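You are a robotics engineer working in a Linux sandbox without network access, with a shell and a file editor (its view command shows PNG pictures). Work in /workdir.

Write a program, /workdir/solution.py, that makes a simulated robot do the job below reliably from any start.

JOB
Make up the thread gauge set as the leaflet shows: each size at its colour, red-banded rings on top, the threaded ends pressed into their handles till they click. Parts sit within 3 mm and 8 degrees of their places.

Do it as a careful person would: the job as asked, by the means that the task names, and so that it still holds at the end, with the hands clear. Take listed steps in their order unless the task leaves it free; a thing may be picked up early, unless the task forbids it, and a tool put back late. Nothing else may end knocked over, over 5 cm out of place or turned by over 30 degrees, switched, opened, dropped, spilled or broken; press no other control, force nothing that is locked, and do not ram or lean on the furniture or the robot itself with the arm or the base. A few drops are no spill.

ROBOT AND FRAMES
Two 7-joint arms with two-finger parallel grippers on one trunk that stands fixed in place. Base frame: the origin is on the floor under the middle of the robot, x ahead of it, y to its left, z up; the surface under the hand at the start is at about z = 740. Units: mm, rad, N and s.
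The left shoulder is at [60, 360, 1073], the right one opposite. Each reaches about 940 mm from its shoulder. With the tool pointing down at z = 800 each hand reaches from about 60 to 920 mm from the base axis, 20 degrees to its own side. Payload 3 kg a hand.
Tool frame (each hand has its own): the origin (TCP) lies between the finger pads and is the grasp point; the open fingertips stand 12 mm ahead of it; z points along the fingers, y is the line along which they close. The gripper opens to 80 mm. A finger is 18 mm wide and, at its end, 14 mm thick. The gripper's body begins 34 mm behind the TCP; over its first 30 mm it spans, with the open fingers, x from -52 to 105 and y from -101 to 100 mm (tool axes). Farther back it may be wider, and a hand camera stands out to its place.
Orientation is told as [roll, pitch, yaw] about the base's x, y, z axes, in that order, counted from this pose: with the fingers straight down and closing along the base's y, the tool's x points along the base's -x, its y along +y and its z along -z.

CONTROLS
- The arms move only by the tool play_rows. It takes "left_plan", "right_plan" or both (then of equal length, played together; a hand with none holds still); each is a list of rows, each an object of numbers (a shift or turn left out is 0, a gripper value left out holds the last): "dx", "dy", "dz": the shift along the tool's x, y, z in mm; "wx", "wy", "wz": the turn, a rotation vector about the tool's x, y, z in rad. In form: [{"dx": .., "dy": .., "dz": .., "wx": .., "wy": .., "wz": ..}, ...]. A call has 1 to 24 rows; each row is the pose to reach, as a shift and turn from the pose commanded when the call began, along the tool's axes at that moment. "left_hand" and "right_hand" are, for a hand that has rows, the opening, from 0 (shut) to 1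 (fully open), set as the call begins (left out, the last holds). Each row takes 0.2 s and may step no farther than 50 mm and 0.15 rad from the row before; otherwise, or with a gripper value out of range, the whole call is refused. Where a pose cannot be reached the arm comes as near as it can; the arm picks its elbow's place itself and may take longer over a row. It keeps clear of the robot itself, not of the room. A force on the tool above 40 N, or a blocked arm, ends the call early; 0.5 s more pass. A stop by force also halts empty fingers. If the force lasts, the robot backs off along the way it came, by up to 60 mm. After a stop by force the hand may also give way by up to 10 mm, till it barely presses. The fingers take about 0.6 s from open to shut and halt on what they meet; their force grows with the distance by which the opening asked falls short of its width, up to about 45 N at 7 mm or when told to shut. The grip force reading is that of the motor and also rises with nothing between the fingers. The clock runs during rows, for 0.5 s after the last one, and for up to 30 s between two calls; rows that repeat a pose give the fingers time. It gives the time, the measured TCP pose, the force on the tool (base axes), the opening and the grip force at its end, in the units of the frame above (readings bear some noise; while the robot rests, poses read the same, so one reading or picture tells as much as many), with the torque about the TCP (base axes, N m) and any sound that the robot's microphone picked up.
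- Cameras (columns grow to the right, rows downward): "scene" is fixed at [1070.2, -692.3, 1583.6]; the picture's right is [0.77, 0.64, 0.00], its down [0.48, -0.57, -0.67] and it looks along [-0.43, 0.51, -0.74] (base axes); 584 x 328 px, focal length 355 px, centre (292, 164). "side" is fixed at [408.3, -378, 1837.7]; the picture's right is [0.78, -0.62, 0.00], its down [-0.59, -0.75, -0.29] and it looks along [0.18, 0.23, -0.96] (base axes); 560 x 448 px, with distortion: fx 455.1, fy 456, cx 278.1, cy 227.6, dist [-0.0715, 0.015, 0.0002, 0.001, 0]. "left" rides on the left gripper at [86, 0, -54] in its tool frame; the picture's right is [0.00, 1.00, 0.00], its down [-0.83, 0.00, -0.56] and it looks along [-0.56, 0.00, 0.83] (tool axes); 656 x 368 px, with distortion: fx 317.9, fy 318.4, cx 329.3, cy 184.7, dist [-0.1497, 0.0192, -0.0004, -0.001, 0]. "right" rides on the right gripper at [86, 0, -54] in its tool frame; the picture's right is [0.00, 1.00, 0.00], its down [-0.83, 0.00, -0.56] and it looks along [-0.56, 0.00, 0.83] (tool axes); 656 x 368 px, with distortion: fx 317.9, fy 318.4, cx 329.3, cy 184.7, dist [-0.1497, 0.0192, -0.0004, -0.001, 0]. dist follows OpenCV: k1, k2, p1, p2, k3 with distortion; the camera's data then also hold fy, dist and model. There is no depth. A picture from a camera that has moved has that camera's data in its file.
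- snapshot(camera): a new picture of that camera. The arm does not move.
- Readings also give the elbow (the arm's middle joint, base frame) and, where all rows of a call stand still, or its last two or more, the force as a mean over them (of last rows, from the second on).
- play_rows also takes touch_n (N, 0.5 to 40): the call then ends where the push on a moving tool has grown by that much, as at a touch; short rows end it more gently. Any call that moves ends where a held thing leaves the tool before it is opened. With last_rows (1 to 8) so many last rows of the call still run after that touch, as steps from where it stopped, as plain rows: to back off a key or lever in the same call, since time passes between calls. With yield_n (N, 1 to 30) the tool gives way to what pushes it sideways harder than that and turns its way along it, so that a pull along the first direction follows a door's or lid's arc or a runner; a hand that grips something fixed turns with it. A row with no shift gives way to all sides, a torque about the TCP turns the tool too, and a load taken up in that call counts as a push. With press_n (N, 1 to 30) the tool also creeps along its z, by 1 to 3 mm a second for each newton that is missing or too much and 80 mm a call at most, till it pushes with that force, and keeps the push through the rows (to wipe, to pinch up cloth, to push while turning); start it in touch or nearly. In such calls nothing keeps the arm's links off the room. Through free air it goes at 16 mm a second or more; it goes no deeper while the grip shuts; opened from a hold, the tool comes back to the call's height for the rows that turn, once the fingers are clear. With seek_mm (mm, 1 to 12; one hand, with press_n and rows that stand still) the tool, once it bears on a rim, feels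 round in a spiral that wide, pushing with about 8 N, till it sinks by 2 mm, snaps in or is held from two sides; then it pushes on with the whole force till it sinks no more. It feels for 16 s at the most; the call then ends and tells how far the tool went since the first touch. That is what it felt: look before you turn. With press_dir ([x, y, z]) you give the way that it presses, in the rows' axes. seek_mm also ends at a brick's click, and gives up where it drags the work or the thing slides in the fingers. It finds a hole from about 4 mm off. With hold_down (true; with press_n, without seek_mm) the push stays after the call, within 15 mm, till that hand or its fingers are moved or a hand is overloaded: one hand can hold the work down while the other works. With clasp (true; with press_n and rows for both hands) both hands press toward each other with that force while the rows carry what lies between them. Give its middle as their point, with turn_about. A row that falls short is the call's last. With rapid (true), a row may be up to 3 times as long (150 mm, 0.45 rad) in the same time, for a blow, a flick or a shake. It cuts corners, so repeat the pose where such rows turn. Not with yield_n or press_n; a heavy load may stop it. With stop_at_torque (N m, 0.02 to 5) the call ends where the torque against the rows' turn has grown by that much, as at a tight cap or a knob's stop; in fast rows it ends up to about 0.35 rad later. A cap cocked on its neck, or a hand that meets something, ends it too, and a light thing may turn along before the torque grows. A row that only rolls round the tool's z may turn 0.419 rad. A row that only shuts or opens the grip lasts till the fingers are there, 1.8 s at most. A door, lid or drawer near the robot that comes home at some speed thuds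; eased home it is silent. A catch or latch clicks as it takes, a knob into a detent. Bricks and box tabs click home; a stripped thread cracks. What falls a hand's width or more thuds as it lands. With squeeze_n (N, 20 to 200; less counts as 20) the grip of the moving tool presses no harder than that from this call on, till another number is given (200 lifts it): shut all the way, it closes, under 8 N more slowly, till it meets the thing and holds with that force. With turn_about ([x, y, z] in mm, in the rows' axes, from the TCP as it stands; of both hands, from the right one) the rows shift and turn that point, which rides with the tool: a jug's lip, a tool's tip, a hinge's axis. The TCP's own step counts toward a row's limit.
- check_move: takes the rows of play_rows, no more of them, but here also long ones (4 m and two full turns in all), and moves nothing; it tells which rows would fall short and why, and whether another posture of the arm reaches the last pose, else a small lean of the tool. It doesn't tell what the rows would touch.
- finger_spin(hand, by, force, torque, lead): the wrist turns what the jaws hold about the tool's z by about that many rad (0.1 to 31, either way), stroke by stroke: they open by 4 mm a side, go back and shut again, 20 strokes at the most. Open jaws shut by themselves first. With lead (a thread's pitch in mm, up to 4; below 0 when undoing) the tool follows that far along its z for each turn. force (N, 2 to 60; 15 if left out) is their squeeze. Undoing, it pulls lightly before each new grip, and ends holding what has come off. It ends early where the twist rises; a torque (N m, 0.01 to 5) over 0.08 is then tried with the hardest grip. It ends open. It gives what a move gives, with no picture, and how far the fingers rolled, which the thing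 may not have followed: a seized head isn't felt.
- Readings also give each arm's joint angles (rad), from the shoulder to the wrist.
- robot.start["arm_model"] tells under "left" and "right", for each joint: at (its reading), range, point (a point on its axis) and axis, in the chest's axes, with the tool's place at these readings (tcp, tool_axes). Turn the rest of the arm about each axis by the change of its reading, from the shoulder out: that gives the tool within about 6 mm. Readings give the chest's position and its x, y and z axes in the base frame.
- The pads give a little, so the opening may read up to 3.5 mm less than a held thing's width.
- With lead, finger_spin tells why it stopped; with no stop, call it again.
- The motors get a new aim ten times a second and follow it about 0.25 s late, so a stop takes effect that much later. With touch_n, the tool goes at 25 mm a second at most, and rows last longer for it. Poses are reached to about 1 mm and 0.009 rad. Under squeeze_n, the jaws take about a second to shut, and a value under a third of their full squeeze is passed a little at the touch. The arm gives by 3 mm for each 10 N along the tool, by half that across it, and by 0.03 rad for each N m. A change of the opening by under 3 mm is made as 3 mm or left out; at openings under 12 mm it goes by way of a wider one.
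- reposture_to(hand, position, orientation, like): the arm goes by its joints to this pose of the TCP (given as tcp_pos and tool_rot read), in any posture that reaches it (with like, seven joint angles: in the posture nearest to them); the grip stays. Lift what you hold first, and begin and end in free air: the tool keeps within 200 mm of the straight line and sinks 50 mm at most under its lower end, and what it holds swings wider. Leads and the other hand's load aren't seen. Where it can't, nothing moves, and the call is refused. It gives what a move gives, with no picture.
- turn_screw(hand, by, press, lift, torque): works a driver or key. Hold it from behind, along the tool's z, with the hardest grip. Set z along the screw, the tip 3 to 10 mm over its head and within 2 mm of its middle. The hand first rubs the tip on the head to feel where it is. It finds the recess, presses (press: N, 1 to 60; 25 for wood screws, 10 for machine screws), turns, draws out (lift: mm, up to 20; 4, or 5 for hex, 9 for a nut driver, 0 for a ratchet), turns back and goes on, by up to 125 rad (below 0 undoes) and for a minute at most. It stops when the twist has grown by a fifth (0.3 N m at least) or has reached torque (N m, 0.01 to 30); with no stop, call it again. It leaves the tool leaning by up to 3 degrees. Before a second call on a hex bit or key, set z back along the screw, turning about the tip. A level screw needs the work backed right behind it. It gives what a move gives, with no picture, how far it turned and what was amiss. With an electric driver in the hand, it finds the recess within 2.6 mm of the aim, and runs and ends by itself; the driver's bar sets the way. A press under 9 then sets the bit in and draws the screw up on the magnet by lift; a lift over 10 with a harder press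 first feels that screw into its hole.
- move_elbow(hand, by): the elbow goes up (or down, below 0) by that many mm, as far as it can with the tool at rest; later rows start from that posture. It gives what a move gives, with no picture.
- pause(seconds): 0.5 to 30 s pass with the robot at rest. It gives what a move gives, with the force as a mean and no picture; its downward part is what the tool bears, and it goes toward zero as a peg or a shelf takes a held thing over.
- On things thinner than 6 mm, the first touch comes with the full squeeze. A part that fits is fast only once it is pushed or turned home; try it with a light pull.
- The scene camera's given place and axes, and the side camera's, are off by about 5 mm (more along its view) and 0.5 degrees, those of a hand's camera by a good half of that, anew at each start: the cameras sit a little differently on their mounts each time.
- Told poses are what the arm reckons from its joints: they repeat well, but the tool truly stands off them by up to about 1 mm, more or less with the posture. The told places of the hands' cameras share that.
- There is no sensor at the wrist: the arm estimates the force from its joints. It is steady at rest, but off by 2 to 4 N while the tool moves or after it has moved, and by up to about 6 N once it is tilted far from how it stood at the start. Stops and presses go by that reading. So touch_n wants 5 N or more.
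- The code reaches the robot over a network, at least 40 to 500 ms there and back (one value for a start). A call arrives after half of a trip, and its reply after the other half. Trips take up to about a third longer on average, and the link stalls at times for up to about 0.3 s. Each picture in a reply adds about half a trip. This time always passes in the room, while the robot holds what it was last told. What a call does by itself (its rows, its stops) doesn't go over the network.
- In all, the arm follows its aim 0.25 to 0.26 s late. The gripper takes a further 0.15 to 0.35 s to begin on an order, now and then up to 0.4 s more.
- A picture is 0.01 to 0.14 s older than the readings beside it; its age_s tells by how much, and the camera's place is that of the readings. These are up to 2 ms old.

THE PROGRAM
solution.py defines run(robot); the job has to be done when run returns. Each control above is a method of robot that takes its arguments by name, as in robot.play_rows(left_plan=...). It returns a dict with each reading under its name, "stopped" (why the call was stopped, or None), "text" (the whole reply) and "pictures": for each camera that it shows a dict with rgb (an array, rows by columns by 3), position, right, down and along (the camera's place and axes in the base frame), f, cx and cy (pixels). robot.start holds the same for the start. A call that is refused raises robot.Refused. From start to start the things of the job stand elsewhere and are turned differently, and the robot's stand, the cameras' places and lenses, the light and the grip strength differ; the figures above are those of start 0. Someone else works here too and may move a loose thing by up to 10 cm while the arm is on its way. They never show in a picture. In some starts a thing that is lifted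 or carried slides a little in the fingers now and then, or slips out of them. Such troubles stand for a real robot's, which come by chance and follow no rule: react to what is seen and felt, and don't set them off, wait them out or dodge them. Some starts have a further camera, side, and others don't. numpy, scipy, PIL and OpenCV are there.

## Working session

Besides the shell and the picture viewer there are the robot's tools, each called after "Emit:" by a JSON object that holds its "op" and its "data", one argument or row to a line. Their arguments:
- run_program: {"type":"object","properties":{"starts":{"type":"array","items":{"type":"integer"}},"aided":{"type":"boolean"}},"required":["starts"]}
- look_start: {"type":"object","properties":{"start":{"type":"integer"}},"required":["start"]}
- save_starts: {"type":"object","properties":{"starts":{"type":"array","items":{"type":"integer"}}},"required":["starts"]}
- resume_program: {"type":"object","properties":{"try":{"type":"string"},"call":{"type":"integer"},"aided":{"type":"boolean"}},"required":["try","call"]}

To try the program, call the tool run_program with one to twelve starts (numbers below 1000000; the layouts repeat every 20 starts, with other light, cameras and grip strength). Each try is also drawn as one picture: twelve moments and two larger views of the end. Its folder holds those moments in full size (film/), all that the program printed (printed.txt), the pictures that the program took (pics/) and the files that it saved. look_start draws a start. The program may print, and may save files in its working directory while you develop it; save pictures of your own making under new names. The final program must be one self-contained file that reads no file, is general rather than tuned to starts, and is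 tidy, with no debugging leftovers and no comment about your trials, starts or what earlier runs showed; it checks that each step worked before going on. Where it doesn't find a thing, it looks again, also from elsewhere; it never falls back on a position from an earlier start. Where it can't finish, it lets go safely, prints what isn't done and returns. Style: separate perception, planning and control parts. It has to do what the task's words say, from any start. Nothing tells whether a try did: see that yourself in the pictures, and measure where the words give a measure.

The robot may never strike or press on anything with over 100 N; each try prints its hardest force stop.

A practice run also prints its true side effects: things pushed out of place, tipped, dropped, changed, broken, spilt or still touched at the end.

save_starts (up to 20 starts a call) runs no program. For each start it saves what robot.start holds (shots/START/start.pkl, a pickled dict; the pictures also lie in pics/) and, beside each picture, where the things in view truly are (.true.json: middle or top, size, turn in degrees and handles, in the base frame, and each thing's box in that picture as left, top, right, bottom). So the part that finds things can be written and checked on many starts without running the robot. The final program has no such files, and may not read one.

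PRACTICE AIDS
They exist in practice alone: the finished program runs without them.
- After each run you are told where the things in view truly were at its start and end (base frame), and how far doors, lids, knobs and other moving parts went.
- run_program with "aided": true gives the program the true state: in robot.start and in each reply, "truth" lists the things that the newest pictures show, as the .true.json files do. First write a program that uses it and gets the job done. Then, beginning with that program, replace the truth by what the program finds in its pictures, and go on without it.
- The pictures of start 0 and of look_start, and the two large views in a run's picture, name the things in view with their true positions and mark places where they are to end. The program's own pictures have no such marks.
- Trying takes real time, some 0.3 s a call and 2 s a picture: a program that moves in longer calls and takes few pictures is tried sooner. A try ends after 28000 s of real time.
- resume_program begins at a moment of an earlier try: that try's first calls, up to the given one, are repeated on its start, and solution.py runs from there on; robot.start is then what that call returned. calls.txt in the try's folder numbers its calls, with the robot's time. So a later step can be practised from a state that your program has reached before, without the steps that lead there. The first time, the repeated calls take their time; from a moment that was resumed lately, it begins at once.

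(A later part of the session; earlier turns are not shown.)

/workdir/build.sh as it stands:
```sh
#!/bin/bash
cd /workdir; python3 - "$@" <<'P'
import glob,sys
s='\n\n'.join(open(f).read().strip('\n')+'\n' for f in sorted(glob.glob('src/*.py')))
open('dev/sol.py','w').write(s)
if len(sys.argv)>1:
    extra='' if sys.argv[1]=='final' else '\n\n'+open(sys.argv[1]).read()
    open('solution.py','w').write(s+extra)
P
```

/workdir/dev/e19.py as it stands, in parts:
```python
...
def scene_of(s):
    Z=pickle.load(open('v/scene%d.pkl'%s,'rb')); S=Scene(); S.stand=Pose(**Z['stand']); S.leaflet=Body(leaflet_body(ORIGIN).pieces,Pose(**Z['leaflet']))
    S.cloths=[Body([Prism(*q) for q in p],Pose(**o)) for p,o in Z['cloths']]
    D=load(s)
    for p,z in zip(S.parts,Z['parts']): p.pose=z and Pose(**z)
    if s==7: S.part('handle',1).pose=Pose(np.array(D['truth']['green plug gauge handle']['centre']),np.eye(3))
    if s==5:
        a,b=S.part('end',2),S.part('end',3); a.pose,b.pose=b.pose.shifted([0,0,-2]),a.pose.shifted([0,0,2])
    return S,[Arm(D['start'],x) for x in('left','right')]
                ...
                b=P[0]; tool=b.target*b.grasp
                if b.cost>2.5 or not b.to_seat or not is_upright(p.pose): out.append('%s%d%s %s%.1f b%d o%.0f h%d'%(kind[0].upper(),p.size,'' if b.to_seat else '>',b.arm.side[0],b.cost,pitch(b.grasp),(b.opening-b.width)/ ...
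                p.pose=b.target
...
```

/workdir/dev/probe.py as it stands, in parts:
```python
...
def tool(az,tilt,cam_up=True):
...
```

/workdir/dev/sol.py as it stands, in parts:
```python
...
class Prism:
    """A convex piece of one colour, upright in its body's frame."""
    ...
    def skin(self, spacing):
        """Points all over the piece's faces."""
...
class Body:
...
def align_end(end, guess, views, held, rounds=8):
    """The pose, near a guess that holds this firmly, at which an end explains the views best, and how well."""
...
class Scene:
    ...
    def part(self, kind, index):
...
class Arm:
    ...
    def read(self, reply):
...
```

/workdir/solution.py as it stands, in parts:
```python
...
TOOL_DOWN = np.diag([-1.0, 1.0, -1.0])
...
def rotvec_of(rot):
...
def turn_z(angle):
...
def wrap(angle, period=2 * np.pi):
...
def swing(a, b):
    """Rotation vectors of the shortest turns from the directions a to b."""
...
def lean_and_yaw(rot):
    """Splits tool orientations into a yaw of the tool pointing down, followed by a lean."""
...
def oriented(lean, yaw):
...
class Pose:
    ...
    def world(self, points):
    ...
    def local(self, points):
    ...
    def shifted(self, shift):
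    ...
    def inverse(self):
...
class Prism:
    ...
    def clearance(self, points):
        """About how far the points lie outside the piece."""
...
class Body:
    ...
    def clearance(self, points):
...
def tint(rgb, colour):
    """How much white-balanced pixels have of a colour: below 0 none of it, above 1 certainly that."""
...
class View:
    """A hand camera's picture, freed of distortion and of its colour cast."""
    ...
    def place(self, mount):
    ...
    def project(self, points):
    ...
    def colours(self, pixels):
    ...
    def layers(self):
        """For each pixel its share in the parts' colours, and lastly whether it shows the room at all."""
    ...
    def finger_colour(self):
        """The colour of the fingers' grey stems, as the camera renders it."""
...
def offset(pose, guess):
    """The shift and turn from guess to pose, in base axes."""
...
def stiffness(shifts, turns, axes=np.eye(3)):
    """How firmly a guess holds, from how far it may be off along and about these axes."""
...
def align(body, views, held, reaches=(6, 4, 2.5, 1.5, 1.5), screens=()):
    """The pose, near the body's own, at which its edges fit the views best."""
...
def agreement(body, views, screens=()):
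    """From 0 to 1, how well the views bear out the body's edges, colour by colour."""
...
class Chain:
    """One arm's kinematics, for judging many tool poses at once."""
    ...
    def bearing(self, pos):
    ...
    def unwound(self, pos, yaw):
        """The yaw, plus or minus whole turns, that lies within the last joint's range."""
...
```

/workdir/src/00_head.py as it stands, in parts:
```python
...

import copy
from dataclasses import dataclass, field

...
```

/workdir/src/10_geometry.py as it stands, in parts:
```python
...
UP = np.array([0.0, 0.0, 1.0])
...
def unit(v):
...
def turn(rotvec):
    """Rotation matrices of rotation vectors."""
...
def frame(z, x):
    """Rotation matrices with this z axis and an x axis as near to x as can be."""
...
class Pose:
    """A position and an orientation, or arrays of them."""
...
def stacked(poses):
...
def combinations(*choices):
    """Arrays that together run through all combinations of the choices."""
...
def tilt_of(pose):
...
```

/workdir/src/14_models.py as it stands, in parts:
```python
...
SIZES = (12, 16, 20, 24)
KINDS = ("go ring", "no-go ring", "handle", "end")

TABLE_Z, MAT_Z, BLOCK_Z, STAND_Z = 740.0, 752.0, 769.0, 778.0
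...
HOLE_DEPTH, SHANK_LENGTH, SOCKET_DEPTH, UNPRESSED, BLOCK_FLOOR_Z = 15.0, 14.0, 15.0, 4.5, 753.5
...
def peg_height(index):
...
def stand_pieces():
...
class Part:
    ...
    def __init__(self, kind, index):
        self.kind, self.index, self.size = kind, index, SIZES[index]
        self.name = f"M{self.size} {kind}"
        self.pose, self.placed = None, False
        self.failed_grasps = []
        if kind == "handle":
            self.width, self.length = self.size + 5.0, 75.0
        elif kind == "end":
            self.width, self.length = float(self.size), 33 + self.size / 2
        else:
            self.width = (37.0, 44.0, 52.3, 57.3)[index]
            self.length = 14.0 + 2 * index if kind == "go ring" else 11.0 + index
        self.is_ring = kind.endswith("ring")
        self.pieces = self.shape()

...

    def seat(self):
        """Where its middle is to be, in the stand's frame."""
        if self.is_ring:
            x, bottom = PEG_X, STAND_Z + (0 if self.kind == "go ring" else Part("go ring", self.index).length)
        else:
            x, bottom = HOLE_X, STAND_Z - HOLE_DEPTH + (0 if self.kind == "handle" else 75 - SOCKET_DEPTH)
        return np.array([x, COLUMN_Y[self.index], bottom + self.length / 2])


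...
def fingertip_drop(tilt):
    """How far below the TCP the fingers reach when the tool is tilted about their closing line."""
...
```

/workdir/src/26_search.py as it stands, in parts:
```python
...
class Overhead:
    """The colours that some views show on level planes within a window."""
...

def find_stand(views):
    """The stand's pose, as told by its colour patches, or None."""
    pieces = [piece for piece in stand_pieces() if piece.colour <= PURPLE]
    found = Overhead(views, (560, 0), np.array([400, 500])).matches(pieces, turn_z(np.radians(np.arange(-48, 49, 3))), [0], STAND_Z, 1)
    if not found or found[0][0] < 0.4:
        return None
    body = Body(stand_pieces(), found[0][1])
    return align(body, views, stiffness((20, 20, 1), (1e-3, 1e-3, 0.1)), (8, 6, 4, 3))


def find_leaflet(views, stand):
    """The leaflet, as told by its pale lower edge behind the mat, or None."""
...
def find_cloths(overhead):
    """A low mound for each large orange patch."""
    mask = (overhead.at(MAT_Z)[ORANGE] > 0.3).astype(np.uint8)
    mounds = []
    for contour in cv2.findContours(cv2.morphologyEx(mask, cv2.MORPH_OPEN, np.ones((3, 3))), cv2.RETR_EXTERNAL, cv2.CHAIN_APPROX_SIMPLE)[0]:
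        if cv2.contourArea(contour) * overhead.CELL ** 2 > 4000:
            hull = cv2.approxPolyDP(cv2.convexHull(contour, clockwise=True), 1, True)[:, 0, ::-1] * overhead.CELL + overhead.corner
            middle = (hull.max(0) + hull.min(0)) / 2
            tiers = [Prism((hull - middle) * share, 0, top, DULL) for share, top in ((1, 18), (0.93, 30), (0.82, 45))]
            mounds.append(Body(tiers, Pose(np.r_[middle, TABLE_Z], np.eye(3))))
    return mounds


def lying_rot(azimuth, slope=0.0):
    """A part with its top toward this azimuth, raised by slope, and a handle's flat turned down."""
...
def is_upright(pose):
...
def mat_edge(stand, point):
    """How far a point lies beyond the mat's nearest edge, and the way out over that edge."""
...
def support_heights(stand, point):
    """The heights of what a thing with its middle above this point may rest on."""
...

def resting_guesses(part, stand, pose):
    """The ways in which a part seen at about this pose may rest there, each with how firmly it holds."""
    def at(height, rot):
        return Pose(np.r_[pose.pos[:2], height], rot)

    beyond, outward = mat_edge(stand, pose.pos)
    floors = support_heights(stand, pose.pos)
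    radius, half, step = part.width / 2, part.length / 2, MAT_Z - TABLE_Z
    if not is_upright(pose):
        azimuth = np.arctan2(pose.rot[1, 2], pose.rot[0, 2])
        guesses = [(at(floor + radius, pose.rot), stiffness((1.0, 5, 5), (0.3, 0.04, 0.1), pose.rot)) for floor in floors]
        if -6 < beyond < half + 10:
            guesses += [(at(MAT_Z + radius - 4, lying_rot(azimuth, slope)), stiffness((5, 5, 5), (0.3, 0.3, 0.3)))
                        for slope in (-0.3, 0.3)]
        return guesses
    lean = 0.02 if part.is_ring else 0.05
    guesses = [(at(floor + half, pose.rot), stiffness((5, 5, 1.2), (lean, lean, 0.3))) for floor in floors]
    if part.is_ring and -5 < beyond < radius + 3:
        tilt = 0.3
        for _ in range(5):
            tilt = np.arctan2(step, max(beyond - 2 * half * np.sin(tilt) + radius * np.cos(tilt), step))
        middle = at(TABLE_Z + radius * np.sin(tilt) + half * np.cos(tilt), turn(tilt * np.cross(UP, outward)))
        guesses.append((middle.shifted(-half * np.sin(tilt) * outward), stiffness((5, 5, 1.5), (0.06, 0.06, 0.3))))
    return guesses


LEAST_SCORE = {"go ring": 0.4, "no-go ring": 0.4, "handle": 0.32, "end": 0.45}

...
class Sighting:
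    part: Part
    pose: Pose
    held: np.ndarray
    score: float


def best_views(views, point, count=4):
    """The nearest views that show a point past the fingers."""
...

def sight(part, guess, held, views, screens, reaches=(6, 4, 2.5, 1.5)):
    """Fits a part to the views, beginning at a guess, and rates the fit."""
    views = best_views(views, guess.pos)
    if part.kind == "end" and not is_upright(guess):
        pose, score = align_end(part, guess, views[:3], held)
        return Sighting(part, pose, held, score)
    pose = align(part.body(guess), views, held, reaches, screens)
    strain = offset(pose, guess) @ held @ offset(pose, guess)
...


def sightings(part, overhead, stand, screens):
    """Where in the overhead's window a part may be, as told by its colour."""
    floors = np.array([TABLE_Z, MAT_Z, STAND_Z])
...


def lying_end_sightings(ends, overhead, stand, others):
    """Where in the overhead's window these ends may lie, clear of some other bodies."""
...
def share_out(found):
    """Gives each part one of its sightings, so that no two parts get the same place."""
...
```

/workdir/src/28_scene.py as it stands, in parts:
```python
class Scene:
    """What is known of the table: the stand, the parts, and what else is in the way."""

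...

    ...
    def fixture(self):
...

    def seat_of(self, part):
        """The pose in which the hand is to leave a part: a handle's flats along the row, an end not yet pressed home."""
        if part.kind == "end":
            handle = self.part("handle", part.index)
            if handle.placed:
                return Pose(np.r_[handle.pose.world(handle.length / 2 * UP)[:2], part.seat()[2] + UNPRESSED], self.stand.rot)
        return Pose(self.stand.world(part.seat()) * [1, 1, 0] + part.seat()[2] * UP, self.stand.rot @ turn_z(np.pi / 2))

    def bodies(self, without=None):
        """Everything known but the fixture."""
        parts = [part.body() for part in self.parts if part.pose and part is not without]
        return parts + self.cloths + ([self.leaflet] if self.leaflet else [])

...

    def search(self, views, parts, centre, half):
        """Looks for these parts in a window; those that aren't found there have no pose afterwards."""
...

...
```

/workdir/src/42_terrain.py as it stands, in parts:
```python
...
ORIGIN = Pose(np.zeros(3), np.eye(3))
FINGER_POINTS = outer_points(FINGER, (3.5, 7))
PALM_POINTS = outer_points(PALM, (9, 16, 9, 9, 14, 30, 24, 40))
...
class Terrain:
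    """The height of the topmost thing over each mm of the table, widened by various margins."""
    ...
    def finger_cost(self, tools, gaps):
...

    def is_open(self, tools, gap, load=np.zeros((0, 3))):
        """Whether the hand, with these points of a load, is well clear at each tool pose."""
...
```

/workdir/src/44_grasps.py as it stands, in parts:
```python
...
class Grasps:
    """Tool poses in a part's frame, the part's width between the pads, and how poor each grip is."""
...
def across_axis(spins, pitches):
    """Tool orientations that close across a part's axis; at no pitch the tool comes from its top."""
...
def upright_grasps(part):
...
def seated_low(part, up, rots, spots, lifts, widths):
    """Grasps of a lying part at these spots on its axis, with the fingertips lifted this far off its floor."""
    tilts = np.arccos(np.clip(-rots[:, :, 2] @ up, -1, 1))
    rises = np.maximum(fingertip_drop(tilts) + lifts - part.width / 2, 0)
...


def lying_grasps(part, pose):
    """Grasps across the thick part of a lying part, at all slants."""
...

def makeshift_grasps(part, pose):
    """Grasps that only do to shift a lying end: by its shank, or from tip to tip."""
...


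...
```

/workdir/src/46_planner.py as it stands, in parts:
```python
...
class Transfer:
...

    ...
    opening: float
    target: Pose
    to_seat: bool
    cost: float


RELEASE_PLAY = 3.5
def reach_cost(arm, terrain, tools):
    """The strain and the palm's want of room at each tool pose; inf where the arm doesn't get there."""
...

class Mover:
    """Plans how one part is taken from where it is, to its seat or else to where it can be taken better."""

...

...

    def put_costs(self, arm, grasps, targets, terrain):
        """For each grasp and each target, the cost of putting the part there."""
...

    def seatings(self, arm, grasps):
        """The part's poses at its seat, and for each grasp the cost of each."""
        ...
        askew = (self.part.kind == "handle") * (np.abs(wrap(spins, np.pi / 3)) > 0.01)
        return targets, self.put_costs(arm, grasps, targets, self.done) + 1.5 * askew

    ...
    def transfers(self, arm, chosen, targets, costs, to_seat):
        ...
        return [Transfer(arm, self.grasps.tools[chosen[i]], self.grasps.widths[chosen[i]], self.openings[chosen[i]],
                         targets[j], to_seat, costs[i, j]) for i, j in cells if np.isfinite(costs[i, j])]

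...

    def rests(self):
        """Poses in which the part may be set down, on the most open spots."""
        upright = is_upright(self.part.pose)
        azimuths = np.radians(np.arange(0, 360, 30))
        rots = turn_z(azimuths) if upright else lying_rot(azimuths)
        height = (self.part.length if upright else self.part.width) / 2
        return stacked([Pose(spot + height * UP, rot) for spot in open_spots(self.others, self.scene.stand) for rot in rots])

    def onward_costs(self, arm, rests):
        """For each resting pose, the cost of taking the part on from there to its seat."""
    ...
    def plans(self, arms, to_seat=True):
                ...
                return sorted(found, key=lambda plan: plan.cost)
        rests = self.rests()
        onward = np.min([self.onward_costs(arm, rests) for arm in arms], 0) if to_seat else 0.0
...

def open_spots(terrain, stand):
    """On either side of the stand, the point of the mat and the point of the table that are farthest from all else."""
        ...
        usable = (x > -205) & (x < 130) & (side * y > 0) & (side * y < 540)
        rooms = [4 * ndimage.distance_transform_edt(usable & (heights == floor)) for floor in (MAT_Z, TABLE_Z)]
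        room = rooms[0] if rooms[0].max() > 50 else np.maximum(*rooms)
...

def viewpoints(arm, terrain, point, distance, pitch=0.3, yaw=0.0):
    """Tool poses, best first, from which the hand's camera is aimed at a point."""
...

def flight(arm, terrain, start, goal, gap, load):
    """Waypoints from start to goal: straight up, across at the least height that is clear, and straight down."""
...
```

View /workdir/v/a.png

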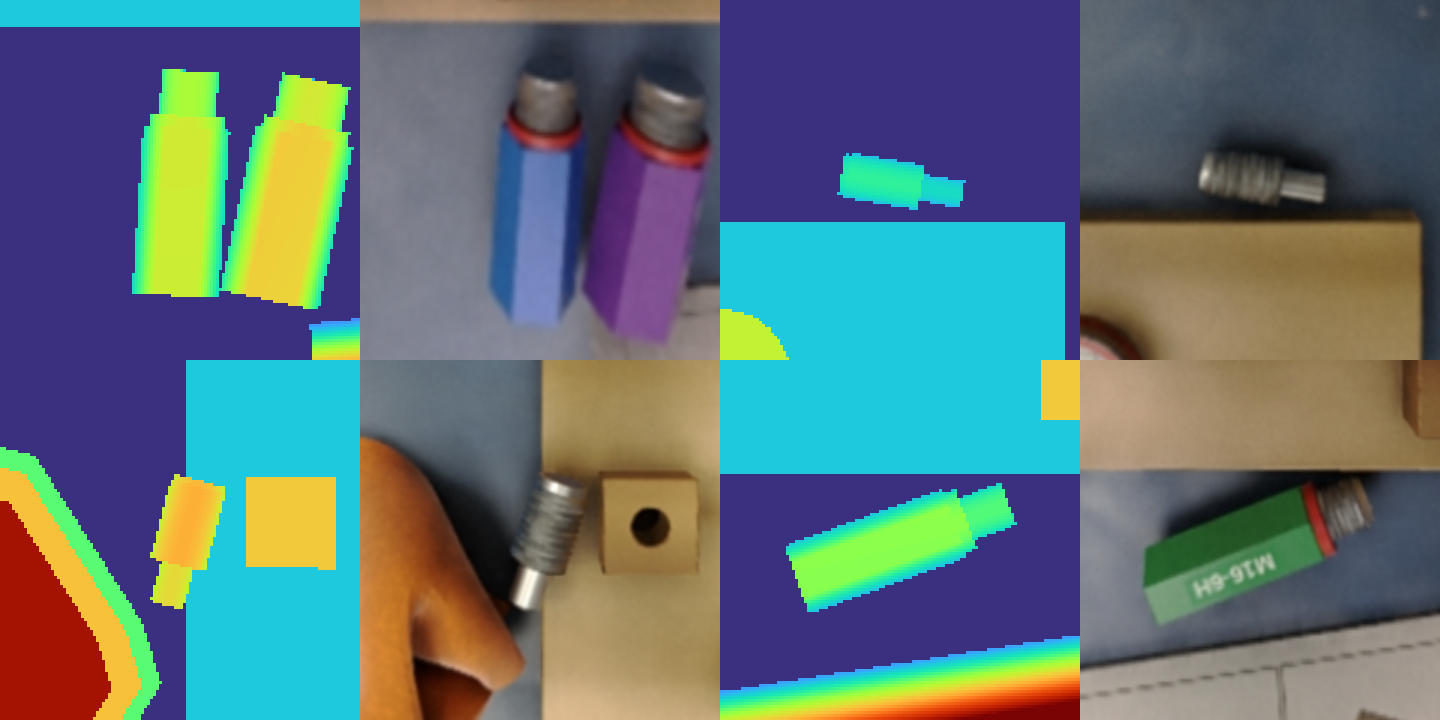

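```bash
cd /workdir && python3 - <<'E'
s=open('src/44_grasps.py').read()
a=s.index('def makeshift_grasps')
s=s[:a]+'''def stem_grasps(part, pose):
    """Grasps of a lying part by its narrow end, which only do to shift it."""
    up = pose.rot[2]
    flips, pitches, spots, lifts = combinations([0, 1], np.radians([60, 75, 90, 105, 120]), np.array([3, -1]) - part.length / 2, [0.4, 1.5, 4])
    rots = across_axis(np.arctan2(up[1], up[0]) + np.pi * flips, pitches * (1 - 2 * flips))
    grasps = seated_low(part, up, rots, spots, lifts, np.full(len(rots), part.stem))
    grasps.costs += 1.5 + 0.2 * (3 - part.length / 2 - grasps.tools.pos[:, 2])
    return grasps


def lengthwise_grasps(part, pose):
    """Grasps of a lying part from tip to tip, which only do to shift it."""
    up = unit(pose.rot[2] * [1, 1, 0])
    side = np.cross(UP, up)
    flips, tilts, skews, offsets, lifts = combinations([-1, 1], np.radians([0, -20, 20]), np.radians([0, -9, 9]),
                                                       [0, -3.5, 3.5, -6.5, 6.5], [0.4, 1.5, 5, 12.6])
    rots = turn(skews[:, None] * up) @ turn(tilts[:, None] * UP) @ frame(-up, flips[:, None] * side)
    rises = fingertip_drop(tilts) + lifts - part.width / 2
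    widths = np.round(part.length * np.cos(skews) + (part.stem + part.width) / 2 * np.abs(np.sin(skews)), 1)
    tools = Pose(rises[:, None] * up + offsets[:, None] * side, rots)
    stem_on_pad = ((-part.length / 2 * UP - tools.pos)[:, None] @ rots)[:, 0]
    overlaps = part.stem / 2 - np.maximum(np.abs(stem_on_pad[:, 0]) - 9, stem_on_pad[:, 2] - 9.4)
    costs = 2.5 + 4 / np.clip(overlaps, 0.1, 8) + np.abs(tilts) + 4 * np.abs(skews) + 0.02 * offsets ** 2
    return Grasps(tools, widths, costs)[overlaps > 2.5]


def grasps_of(part, pose):
    if is_upright(pose):
        return upright_grasps(part)
    return lying_grasps(part, pose) + stem_grasps(part, pose) + lengthwise_grasps(part, pose)
'''
s=s.replace("tilts = np.arccos(np.clip(-rots[:, :, 2] @ up, -1, 1))","tilts = np.arccos(np.clip(-rots[:, :, 2] @ up, -1, 1))")
open('src/44_grasps.py','w').write(s)
s=open('src/14_models.py').read()
s=s.replace('''            self.width, self.length = self.size + 5.0, 75.0''','''            self.width, self.length, self.stem = self.size + 5.0, 75.0, self.size - 1.0''')
s=s.replace('''            self.width, self.length = float(self.size), 33 + self.size / 2''','''            self.width, self.length, self.stem = float(self.size), 33 + self.size / 2, 0.56 * self.size''')
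open('src/14_models.py','w').write(s)
s=open('src/26_search.py').read()
s=s.replace("((1, 18), (0.93, 30), (0.82, 45))","((0.93, 18), (0.87, 30), (0.78, 45))")
open('src/26_search.py','w').write(s)
s=open('dev/e19.py').read()
s=s.replace("S.cloths=[Body([Prism(*q) for q in p],Pose(**o))","S.cloths=[Body([Prism(q[0]*.94,*q[1:]) for q in p],Pose(**o))")
s=s.replace("if b.cost>2.5 or not b.to_seat or not is_upright(p.pose):","if b.cost>4.5 or not b.to_seat or (b.cost>2.5 and is_upright(p.pose)):")
open('dev/e19.py','w').write(s)
E
./build.sh; (timeout 570 python3 dev/e19.py 0 1 2 3 4 5 6 7 8 9 > v/o0.txt 2>&1 & timeout 570 python3 dev/e19.py 10 11 12 13 14 15 16 17 18 19 > v/o1.txt 2>&1; wait; cat v/o0.txt v/o1.txt)
```

```text
0 27 E12> l8.0 b89 o8 h-1 w12 | E20> r6.4 b-89 o8 h9 w20 | E24 r4.6 b75 o2 h4 a119
1 29 G16 l3.0 b-12 o4 h7 a0 | H24> r6.2 b-105 o8 h20 w33 | E16> l8.7 b110 o8 h0 w42 | E20> r8.1 b-90 o6 h0 w44
2 27 E20> r7.5 b180 o8 h0 w43 | E24> r7.0 b180 o8 h0 w45
3 32 H16> l10.4 b180 o2 h0 w75 | E12> l8.3 b89 o8 h-16 w6 | E16> l7.6 b-89 o4 h-1 w16 | E20 r4.9 b82 o8 h19 a-15
4 31 H20> r9.6 b180 o2 h0 w75 | H24> r6.2 b-105 o8 h9 w33 | E12> l8.4 b-89 o8 h-16 w6
5 30 H24> r9.6 b180 o2 h0 w75 | E12> l8.4 b-89 o8 h-16 w6
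6 27 E12> l8.2 b89 o8 h-1 w12 | E20> r8.7 b110 o8 h0 w44
7 29 E12 l5.6 b82 o2 h14 a-135 | E16> l7.7 b180 o8 h0 w41 | E20> r7.4 b89 o8 h-18 w11
8 30 E12> l8.4 b180 o8 h0 w39 | E16> l7.8 b180 o8 h0 w41 | E24> r7.1 b180 o8 h0 w45
9 19 E20> r7.7 b180 o8 h0 w43
10 26 E12> l8.4 b180 o8 h0 w39 | E16 l5.5 b75 o8 h4 a14
11 26 H20> r7.1 b82 o4 h28 w28
12 32 H20> r6.3 b75 o8 h28 w28 | H24> r6.4 b-89 o8 h0 w33 | E12> l8.3 b180 o8 h0 w39 | E16> l7.6 b180 o8 h0 w41
13 33 E12 l5.1 b82 o4 h19 a-120 | E16> l7.8 b180 o8 h0 w41 | E20> r7.4 b-89 o8 h-18 w11 | E24> r7.0 b180 o8 h0 w45
14 27 E12 l5.4 b82 o4 h9 a-119 | E20> r7.3 b180 o8 h0 w43
15 25 E20> r8.4 b110 o8 h0 w44
16 25 H16> l6.5 b-82 o9 h11 w24
17 23 E20 r5.6 b-68 o8 h9 a134
18 30 H20> r7.0 b-105 o8 h-34 w19 | H24> r6.6 b-105 o8 h19 w33 | E20> r6.3 b105 o8 h9 w20
19 27 H16> l6.8 b-89 o8 h10 w24 | E16> l9.3 b90 o6 h0 w42
```

```bash
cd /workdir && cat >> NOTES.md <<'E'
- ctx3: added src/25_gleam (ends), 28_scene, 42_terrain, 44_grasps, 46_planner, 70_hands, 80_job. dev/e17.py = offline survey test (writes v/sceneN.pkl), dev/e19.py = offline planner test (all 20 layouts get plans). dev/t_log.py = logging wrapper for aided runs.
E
python3 - <<'E'
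s=open('src/26_search.py').read()
a=s.index('def resting_guesses'); b=s.index('LEAST_SCORE =')
s=s[:a]+'''def levelled(pose):
    """The orientation nearest to the pose's in which a part stands or lies level."""
    if is_upright(pose):
        return turn(swing(pose.rot[:, 2], UP)) @ pose.rot
    return lying_rot(np.arctan2(pose.rot[1, 2], pose.rot[0, 2]))


def resting_guesses(part, stand, pose):
    """The ways in which a part seen at about this pose may rest there, each with how firmly it holds."""
    def at(height, rot):
        return Pose(np.r_[pose.pos[:2], height], rot)

    beyond, outward = mat_edge(stand, pose.pos)
    floors, rot = support_heights(stand, pose.pos), levelled(pose)
    radius, half, step = part.width / 2, part.length / 2, MAT_Z - TABLE_Z
    if not is_upright(pose):
        guesses = [(at(floor + radius, rot), stiffness((0.8, 5, 5), (0.3, 0.02, 0.05), rot)) for floor in floors]
        if -6 < beyond < half + 10:
            guesses += [(at(MAT_Z + radius - 4, rot @ turn([0, slope, 0])), stiffness((5, 5, 5), (0.3, 0.3, 0.3))) for slope in (-0.3, 0.3)]
        return guesses
    lean = 0.02 if part.is_ring else 0.05
    guesses = [(at(floor + half, rot), stiffness((5, 5, 0.8), (lean, lean, 0.3))) for floor in floors]
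    if part.is_ring and -5 < beyond < radius + 3:
        tilt = 0.3
        for _ in range(5):
            tilt = np.arctan2(step, max(beyond - 2 * half * np.sin(tilt) + radius * np.cos(tilt), step))
        middle = at(TABLE_Z + radius * np.sin(tilt) + half * np.cos(tilt), turn(tilt * np.cross(UP, outward)))
        guesses.append((middle.shifted(-half * np.sin(tilt) * outward), stiffness((5, 5, 1.5), (0.06, 0.06, 0.3))))
    return guesses


'''+s[b:]
a=s.index('def sight('); b=s.index('def sightings')
s=s[:a]+'''def dot_vote(end, pose, views):
    """From -1 to 1, how far the colour seen on an end's top speaks for its size."""
    dot, total, weight = pose.world(end.length / 2 * UP), np.zeros(len(SIZES)), 0.5
    for view in views:
        facing = unit(view.eye - dot) @ pose.rot[:, 2]
        if facing > 0.25:
            shares = cv2.getRectSubPix(view.layers()[..., :len(SIZES)][..., end.index].copy(), (3, 3), tuple(view.project(dot)))
            total, weight = total + facing * shares.mean() / 255, weight + facing
    return total[end.index] / weight


def sight(part, guess, held, views, screens, reaches=(6, 4, 2.5, 1.5)):
    """Fits a part to the views, beginning at a guess, and rates the fit."""
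    views = best_views(views, guess.pos)
    if part.kind == "end" and not is_upright(guess):
        pose, score = align_end(part, guess, views[:3], held)
        score += 0.15 * dot_share(part, pose, views)
    else:
        pose = align(part.body(guess), views, held, reaches, screens)
        strain = offset(pose, guess) @ held @ offset(pose, guess)
        score = agreement(part.body(pose), views, screens) - 0.01 * max(strain - 6, 0)
    leaning = abs(levelled(pose)[:, 2] @ pose.rot[:, 2]) < np.cos(0.06)
    return Sighting(part, pose, score - (0.015 if part.is_ring else 0.04) * leaning)


'''+s[b:]
a=s.index('def dot_vote'); b=s.index('def sight(')
s=s[:a]+'''def dot_share(end, pose, views):
    """From 0 to 1, how clearly the views show a lying end's own colour on its top."""
    spots = pose.world([(x, y, end.length / 2) for x in (0, 0.2 * end.size) for y in (-1.5, 1.5)])
    total, weight = 0.0, 0.3
    for view in views:
        facing = unit(view.eye - spots[0]) @ pose.rot[:, 2]
        if facing > 0.25:
            total += facing * np.clip(tint(view.colours(view.project(spots)[None]), end.index), 0, 1).mean()
            weight += facing
    return total / weight


'''+s[b:]
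s=s.replace('''    pose: Pose
    held: np.ndarray
    score: float''','''    pose: Pose
    score: float''')
s=s.replace('''    body = Body(stand_pieces(), found[0][1])
    return align(body, views, stiffness((20, 20, 1), (1e-3, 1e-3, 0.1)), (8, 6, 4, 3))''','''    pose = align(Body(stand_pieces(), found[0][1]), views, stiffness((20, 20, 1), (1e-3, 1e-3, 0.1)), (8, 6, 4, 3))
    return Pose(pose.pos, levelled(pose))''')
s=s.replace("def find_stand(views):\n","def find_stand(views):\n")
open('src/26_search.py','w').write(s)

s=open('src/28_scene.py').read()
a=s.index('    def seat_of'); b=s.index('    def bodies')
s=s[:a]+'''    def seat_of(self, part):
        """The pose in which the hand is to leave a part: a handle's flats along the row, an end not yet pressed home."""
        handle = self.part("handle", part.index)
        if part.kind == "end" and handle.placed:
            top = handle.pose.world(handle.length / 2 * UP)
            return Pose(np.r_[top[:2], self.stand.world(part.seat())[2] + UNPRESSED], self.stand.rot)
        return self.stand * Pose(part.seat(), turn_z(np.pi / 2))

    def loose_parts(self):
        return [part for part in self.parts if not part.placed]

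'''+s[b:]
a=s.index('    def search')
s=s[:a]+'''    def move_stand(self, pose):
        """Takes over a new pose of the stand, which the parts that are in place follow."""
        for part in self.parts:
            if part.placed:
                part.pose = pose * (self.stand.inverse() * part.pose)
        self.stand = pose

    def refit_stand(self, views, screens=()):
        """Corrects the stand's pose by the marks that the views show. False if they don't bear it out."""
        screens = [*screens, *(part.body() for part in self.parts if part.pose)]
        guess = Body(self.marked, Pose(self.stand.pos * [1, 1, 0], self.stand.rot))
        pose = align(guess, views, stiffness((1.5, 1.5, 0.6), (1e-4, 1e-4, 0.004)), (6, 4, 2.5, 1.5), screens)
        if agreement(Body(self.marked, pose), views, screens) < 0.4:
            return False
        self.move_stand(Pose(pose.pos, levelled(pose)))
        return True

    def refit(self, part, views, guesses=None):
        """Corrects a part's pose. False if the views don't show it there."""
        guesses = guesses or resting_guesses(part, self.stand, part.pose)
        screens = self.screens(views, guesses[0][0].pos, part)
        best = max((sight(part, guess, held, views, screens) for guess, held in guesses), key=lambda one: one.score)
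        part.score = best.score
        if best.score > LEAST_SCORE[part.kind]:
            part.pose = best.pose
        return best.score > LEAST_SCORE[part.kind]

    def search(self, views, parts, centre, half):
        """Looks for these parts in a window; those that aren't found there have no pose afterwards."""
        overhead = Overhead(views, centre, half)
        for part in parts:
            part.pose = None
        known = self.bodies()
        screens = [Body([piece for piece in self.marked if piece.high - piece.low > 15], self.stand)]
        found = [one for part in parts for one in sightings(part, overhead, self.stand, screens)
                 if all(body.clearance(one.pose.pos) > 0 for body in known)]
        ends = [part for part in parts if part.kind == "end"]
        if ends:
            known += [one.part.body(one.pose) for one in share_out(found) if one.part not in ends]
            found += lying_end_sightings(ends, overhead, self.stand, known)
        for one in share_out(found):
            one.part.pose, one.part.score = one.pose, one.score
        return overhead

    def survey(self, views):
        """Finds all that isn't in its place yet."""
        self.leaflet = find_leaflet(views, self.stand) or self.leaflet
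        self.cloths = find_cloths(self.search(views, self.loose_parts(), self.stand.pos, self.WINDOW))

    def review(self, part, views):
        """Corrects the poses of a loose part and its neighbours, and seeks nearby those that have gone."""
        centre = part.pose.pos
        self.refit_stand(views)
        near = [other for other in self.loose_parts() if other.pose and other is not part
                and np.linalg.norm(other.pose.pos - centre) < 140 and best_views(views[:1], other.pose.pos)]
        gone = {one: one.pose for one in [part, *near] if not self.refit(one, views)}
        if gone:
            self.search(views, list(gone), centre, np.array([200, 200]))
        for other, pose in gone.items():
            if other.pose is None and other is not part:
                other.pose = pose
        return part not in gone
'''
open('src/28_scene.py','w').write(s)

s=open('src/46_planner.py').read()
a=s.index('def flight')
s=s[:a]+'''def hover_over(terrain, tool, gap, least, load=NO_LOAD):
    """The lowest pose, at least this far straight above a tool pose, at which the hand is well clear."""
    lifts = least + np.arange(0, 200, 5.0)
    tools = Pose(tool.pos + lifts[:, None] * UP, np.broadcast_to(tool.rot, (len(lifts), 3, 3)))
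    return tools[np.argmax(terrain.is_open(tools, gap, load) | (lifts == lifts[-1]))]


def flight(arm, terrain, goal, gap, load=NO_LOAD):
    """Waypoints to a goal: straight up, across at the least height that is clear, and straight down."""
    start, end = (hover_over(terrain, pose, gap, 0, load) for pose in (arm.pose, goal))
    ups, downs = combinations(*[np.array([0, 25, 55, 90, 130, 180, 240])] * 2)
    for i in np.argsort(ups + downs):
        first, last = start.shifted(ups[i] * UP), end.shifted(downs[i] * UP)
        crossing = arm.route([first, last], 14)[len(arm.route([first], 14)):]
        if terrain.is_open(stacked(crossing), gap, load).all():
            break
    return [first, last, goal]
'''
s=s.replace("rooms = [4 * ndimage.distance_transform_edt(usable & (heights == floor))","rooms = [4 * ndimage.distance_transform_edt(usable & (np.abs(heights - floor) < 0.1))")
open('src/46_planner.py','w').write(s)
s=open('src/42_terrain.py').read()
s=s.replace("load=np.zeros((0, 3))","load=NO_LOAD").replace("FINGER_POINTS = outer","NO_LOAD = np.zeros((0, 3))\nFINGER_POINTS = outer")
open('src/42_terrain.py','w').write(s)
s=open('src/14_models.py').read()
s=s.replace("self.pose, self.placed = None, False\n        self.failed_grasps = []","self.pose, self.score, self.placed = None, 0.0, False\n        self.failed_grasps, self.setbacks = [], 0")
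open('src/14_models.py','w').write(s)
E
cat > src/60_arm.py <<'E'
# ======================================================================================
# Control: the arms
# ======================================================================================

class Arm:
    """One arm's readings, and what is known of its camera."""

    def __init__(self, start, side):
        self.side = side
        self.chain = Chain(start, side)
        self.mount, self.balance = ORIGIN, None
        self.read(start)

    def read(self, reply):
        rot = Rotation.from_euler("xyz", reply[self.side + "_tool_rot"]).as_matrix() @ TOOL_DOWN
        self.pose = Pose(np.array(reply[self.side + "_tcp_pos"], float), rot)
        self.joints = np.array(reply[self.side + "_joint angles"], float)
        self.force = np.array(reply[self.side + "_force"], float)
        self.gap = reply[self.side + "_finger_gap"]

    def is_at(self, goal, distance=4.0, angle=0.04):
        off = offset(self.pose, goal)
        return np.linalg.norm(off[:3]) < distance and np.linalg.norm(off[3:]) < angle

    def route(self, goals, step=45.0, rest=0):
        """Poses, one to a row, through the goals; the wrist turns the way its last joint allows."""
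        poses, last = [], self.pose
        lean, yaw = lean_and_yaw(last.rot)
        now = self.chain.bearing(last.pos) + self.chain.sign * self.joints[6]
        yaw = now + wrap(yaw - now)
        for goal in goals:
            to_lean, to_yaw = lean_and_yaw(goal.rot)
            near = yaw + wrap(to_yaw - yaw)
            to_yaw = near if abs(near - yaw) < 0.25 else self.chain.unwound(goal.pos, to_yaw)
            angle = np.linalg.norm(to_lean - lean + (to_yaw - yaw) * UP) + 0.3 * min(np.linalg.norm(to_lean - lean), abs(to_yaw - yaw))
            count = int(max(np.ceil(np.linalg.norm(goal.pos - last.pos) / step), np.ceil(angle / 0.135), 1))
            poses += poses[-1:] * rest * (np.linalg.norm(goal.pos - last.pos) > 1)
            for t in np.arange(1, count + 1) / count:
                poses.append(Pose(last.pos + t * (goal.pos - last.pos),
                                  oriented(lean + t * (to_lean - lean), yaw + t * (to_yaw - yaw))))
            last, lean, yaw = goal, to_lean, to_yaw
        return poses

    def rows(self, poses):
        back = self.pose.inverse()
        steps = [np.r_[step.pos, rotvec_of(step.rot)] for step in (back * pose for pose in poses)]
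        return [dict(zip(("dx", "dy", "dz", "wx", "wy", "wz"), map(float, step))) for step in steps]


class Rig:
    """Plays routes on the robot and takes its pictures."""

    ROWS_PER_CALL = 22

    def __init__(self, robot):
        self.robot = robot
        self.arms = [Arm(robot.start, side) for side in ("left", "right")]
        self.heard, self.stopped = "", None

    def other(self, arm):
        return self.arms[arm.side == "left"]

    def note(self, reply):
        for arm in self.arms:
            arm.read(reply)
        self.heard += str(reply.get("heard") or "")
        self.stopped = reply["stopped"]

    def play(self, routes, gap=None, **options):
        """Plays one route for each arm in routes. True if they all arrived, with no stop."""
        count = max(map(len, routes.values()))
        routes = {arm: poses + poses[-1:] * (count - len(poses)) for arm, poses in routes.items()}
        if gap is not None:
            options.update({arm.side + "_hand": float(np.clip(gap / 80, 0, 1)) for arm in routes})
        for first in range(0, count, self.ROWS_PER_CALL):
            pieces = {arm: poses[first:first + self.ROWS_PER_CALL] for arm, poses in routes.items()}
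            self.note(self.robot.play_rows(**{arm.side + "_plan": arm.rows(poses) for arm, poses in pieces.items()}, **options))
            if self.stopped or not all(arm.is_at(poses[-1], 2.5, 0.014) for arm, poses in pieces.items()):
                return not self.stopped and first + self.ROWS_PER_CALL >= count and all(arm.is_at(poses[-1]) for arm, poses in routes.items())
        return True

    def move(self, arm, *goals, gap=None, step=45.0, **options):
        return self.play({arm: arm.route(goals, step, rest=2)}, gap, **options)

    def grip(self, arm, gap):
        self.play({arm: [arm.pose] * 3}, gap)

    def press(self, arm, force, rows=5, **options):
        """Pushes straight down."""
        self.play({arm: [arm.pose] * rows}, press_n=force, press_dir=[float(x) for x in -arm.pose.rot[2]], **options)

    def reaches(self, arm, goals):
        """Whether the robot itself expects to get through these goals."""
        poses = arm.route(goals, step=150)
        picks = np.unique(np.linspace(0, len(poses) - 1, 24).round().astype(int))
        try:
            reply = self.robot.check_move(**{arm.side + "_plan": arm.rows([poses[i] for i in picks])})
        except self.robot.Refused:
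            return True
        return "fall short" not in reply["text"]

    def raise_elbow(self, arm):
        """Brings an elbow that has swung aside back over the hand."""
        if abs(arm.joints[2]) > 0.8:
            try:
                self.note(self.robot.move_elbow(hand=arm.side, by=200))
            except self.robot.Refused:
                pass

    def look(self, arm):
        view = View(self.robot.snapshot(camera=arm.side)["pictures"][arm.side], arm)
        if arm.balance is None:
            grey = view.finger_colour()
            arm.balance = (grey[1] / grey).astype(np.float32)
        return view
E
cat > src/70_hands.py <<'E'
# ======================================================================================
# Control: looking, picking, putting and pressing
# ======================================================================================

class Setback(Exception):
    """A step didn't work out; the hand is empty again."""


class Hands:
    """The steps that the job is made of. Each checks its own outcome."""

    TOUCH = 8.0

    def __init__(self, rig, scene):
        self.rig, self.scene = rig, scene

    # ---- getting about

    def travel(self, arm, goal, gap=None, load=NO_LOAD, terrain=None):
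        terrain = terrain or Terrain(self.scene)
        for _ in range(3):
            waypoints = flight(arm, terrain, goal, max(arm.gap, gap or 0), load)
            if gap is not None and not arm.is_at(waypoints[0]):
                self.rig.move(arm, waypoints[0])
            if self.rig.move(arm, *waypoints, gap=gap):
                return True
            if self.rig.stopped and len(load) and arm.gap < 2:
                break
            self.rig.raise_elbow(arm)
        return False

    def park(self, arm):
        spot = Pose(np.array([380, 470 * arm.chain.sign, 1060.0]), TOOL_DOWN)
        if not arm.is_at(spot, 20, 0.3):
            self.travel(arm, spot, 80)
            self.rig.raise_elbow(arm)

    def look_at(self, arm, point, distance=190, **angles):
        terrain = Terrain(self.scene)
        self.park(self.rig.other(arm))
        for goal in viewpoints(arm, terrain, point, distance, **angles)[:3]:
            if self.travel(arm, goal, 80, terrain=terrain):
                break
        self.rig.raise_elbow(arm)
        return self.rig.look(arm)

    def overview(self, x=420, pitch=0.25):
        """One picture of the whole table from each hand."""
        routes = {}
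        for arm in self.rig.arms:
            raised = Pose(np.r_[arm.pose.pos[:2], max(arm.pose.pos[2], 1060)], arm.pose.rot)
            routes[arm] = arm.route([raised, Pose(np.array([x, 200 * arm.chain.sign, 1150.0]), oriented([0, pitch, 0], 0))], rest=1)
        self.rig.play(routes, 80)
        return [self.rig.look(arm) for arm in self.rig.arms]

    def sweep(self, spots, pitch):
        """Pictures of spots in the stand's frame, by the left hand, and of their mirror images, by the right."""
        terrain, views = Terrain(self.scene), []
        for x, y in spots:
            routes = {}
            for arm in self.rig.arms:
                goals = viewpoints(arm, terrain, self.scene.stand.world((x, y * arm.chain.sign, MAT_Z)), 270, pitch)
                if goals:
                    routes[arm] = arm.route(flight(arm, terrain, goals[0], 80), rest=1)
            if routes:
                self.rig.play(routes, 80)
            views += [self.rig.look(arm) for arm in routes]
        return views

    def lower(self, arm, goal, slack):
        """Goes down to a pose, feeling for contact. True if it got within slack of it."""
        for force in (self.TOUCH, self.TOUCH + 3):
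            self.rig.move(arm, goal, step=10, touch_n=force)
            if arm.pose.pos[2] - goal.pos[2] < slack:
                return True
        return False

    def withdraw(self, arm, least=35):
        self.rig.move(arm, hover_over(Terrain(self.scene), arm.pose, arm.gap, least), step=25)

    # ---- picking

    def approach(self, part, plan, views):
        """Hovers over the grasp and looks once more. True if the part lies as the plan has it."""
        arm, planned, terrain = plan.arm, part.pose, Terrain(self.scene)
        self.park(self.rig.other(arm))
        if not self.travel(arm, hover_over(terrain, part.pose * plan.grasp, plan.opening, 40), plan.opening, terrain=terrain):
            part.failed_grasps.append(plan.grasp)
            raise Setback("the arm didn't get above it")
        view = self.rig.look(arm)
        if not self.scene.review(part, [view]):
            raise Setback("it has been moved")
        if np.linalg.norm(part.pose.pos - planned.pos) < 5:
            self.scene.refit(part, [view, *views])
        part.pose = Pose(part.pose.pos, respun(part, part.pose.rot, planned.rot))
        off = offset(part.pose, planned)
        return np.linalg.norm(off[:3]) < 3 and np.linalg.norm(off[3:]) < 0.1

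    def pick(self, part, plan):
        """Takes the part from the hover, and gives the tool's pose in the part's frame."""
        arm, goal = plan.arm, part.pose * plan.grasp
        self.rig.move(arm, Pose(np.r_[goal.pos[:2], arm.pose.pos[2] - 8], goal.rot))
        if not self.lower(arm, goal, 1.5):
            part.failed_grasps.append(plan.grasp)
            self.withdraw(arm)
            raise Setback("the fingers met something on the way down")
        self.rig.grip(arm, 0)
        short = (part.pose.inverse() * arm.pose).pos - plan.grasp.pos
        grasp = plan.grasp.shifted(short - plan.grasp.rot[:, 1] * (short @ plan.grasp.rot[:, 1]))
        felt = arm.gap
        if not -3.2 < felt - plan.width < 1.5 + 0.16 * plan.width * (part.kind == "handle"):
            self.rig.grip(arm, plan.opening)
            self.withdraw(arm)
            if not (abs(plan.width - part.width) < 0.1 and self.scene.take_for_other_size(part, felt)):
                part.failed_grasps.append(plan.grasp)
            raise Setback(f"the fingers shut to {felt:.0f} mm instead of {plan.width:.0f} mm")
        self.rig.move(arm, arm.pose.shifted(24 * UP), step=8)
        part.pose = None
        self.check_hold(arm, felt)
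        return grasp

    def check_hold(self, arm, width):
        if arm.gap < 0.8 * width - 1:
            self.withdraw(arm)
            raise Setback("it slipped out of the fingers")

    # ---- putting

    def carry(self, part, plan, grasp, least):
        """Brings the held part above its target."""
        arm, width, terrain = plan.arm, plan.arm.gap, Terrain(self.scene)
        load = grasp.local(np.concatenate([piece.skin(5) for piece in part.pieces if piece.high - piece.low > 1]))
        arrived = self.travel(arm, hover_over(terrain, plan.target * grasp, width, least, load), load=load, terrain=terrain)
        self.check_hold(arm, width)
        return arrived

    def release(self, part, plan, grasp):
        part.pose = plan.arm.pose * grasp.inverse()
        self.rig.grip(plan.arm, plan.arm.gap + 2 * RELEASE_PLAY + 1)
        self.withdraw(plan.arm)

    def set_down(self, part, plan, grasp):
        """Lays the held part on a free spot."""
        self.carry(part, plan, grasp, 20)
        self.lower(plan.arm, plan.target * grasp, 2.0)
        self.release(part, plan, grasp)

    def sight_in(self, part, plan, grasp):
        """Sees from the hover how the part is held and where its seat is; gives the new grasp and target."""
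        arm, scene = plan.arm, self.scene
        view, spin = self.rig.look(arm), scene.seat_of(part).rot.T @ plan.target.rot
        grasp = held_as(part, grasp, view)
        carried = part.body(arm.pose * grasp.inverse())
        scene.refit_stand([view], [carried])
        if part.kind == "end":
            scene.refit_seated(scene.part("handle", part.index), [view], [carried])
        seat = scene.seat_of(part)
        return grasp, Pose(seat.pos, seat.rot @ spin)

    def insert(self, part, plan, grasp):
        """Lowers the held part onto its peg or into its hole, and lets go. False if it doesn't go in."""
        arm, entry = plan.arm, part.entry()
        for _ in range(2):
            if not self.carry(part, plan, grasp, entry + 15):
                return False
            width = arm.gap
            grasp, target = self.sight_in(part, plan, grasp)
            goal = target * grasp
            above = goal.shifted((entry + 5) * UP)
            self.rig.move(arm, above)
            if not arm.is_at(above, 0.4, 0.006):
                self.rig.move(arm, above)
            self.rig.move(arm, goal, step=10, touch_n=self.TOUCH)
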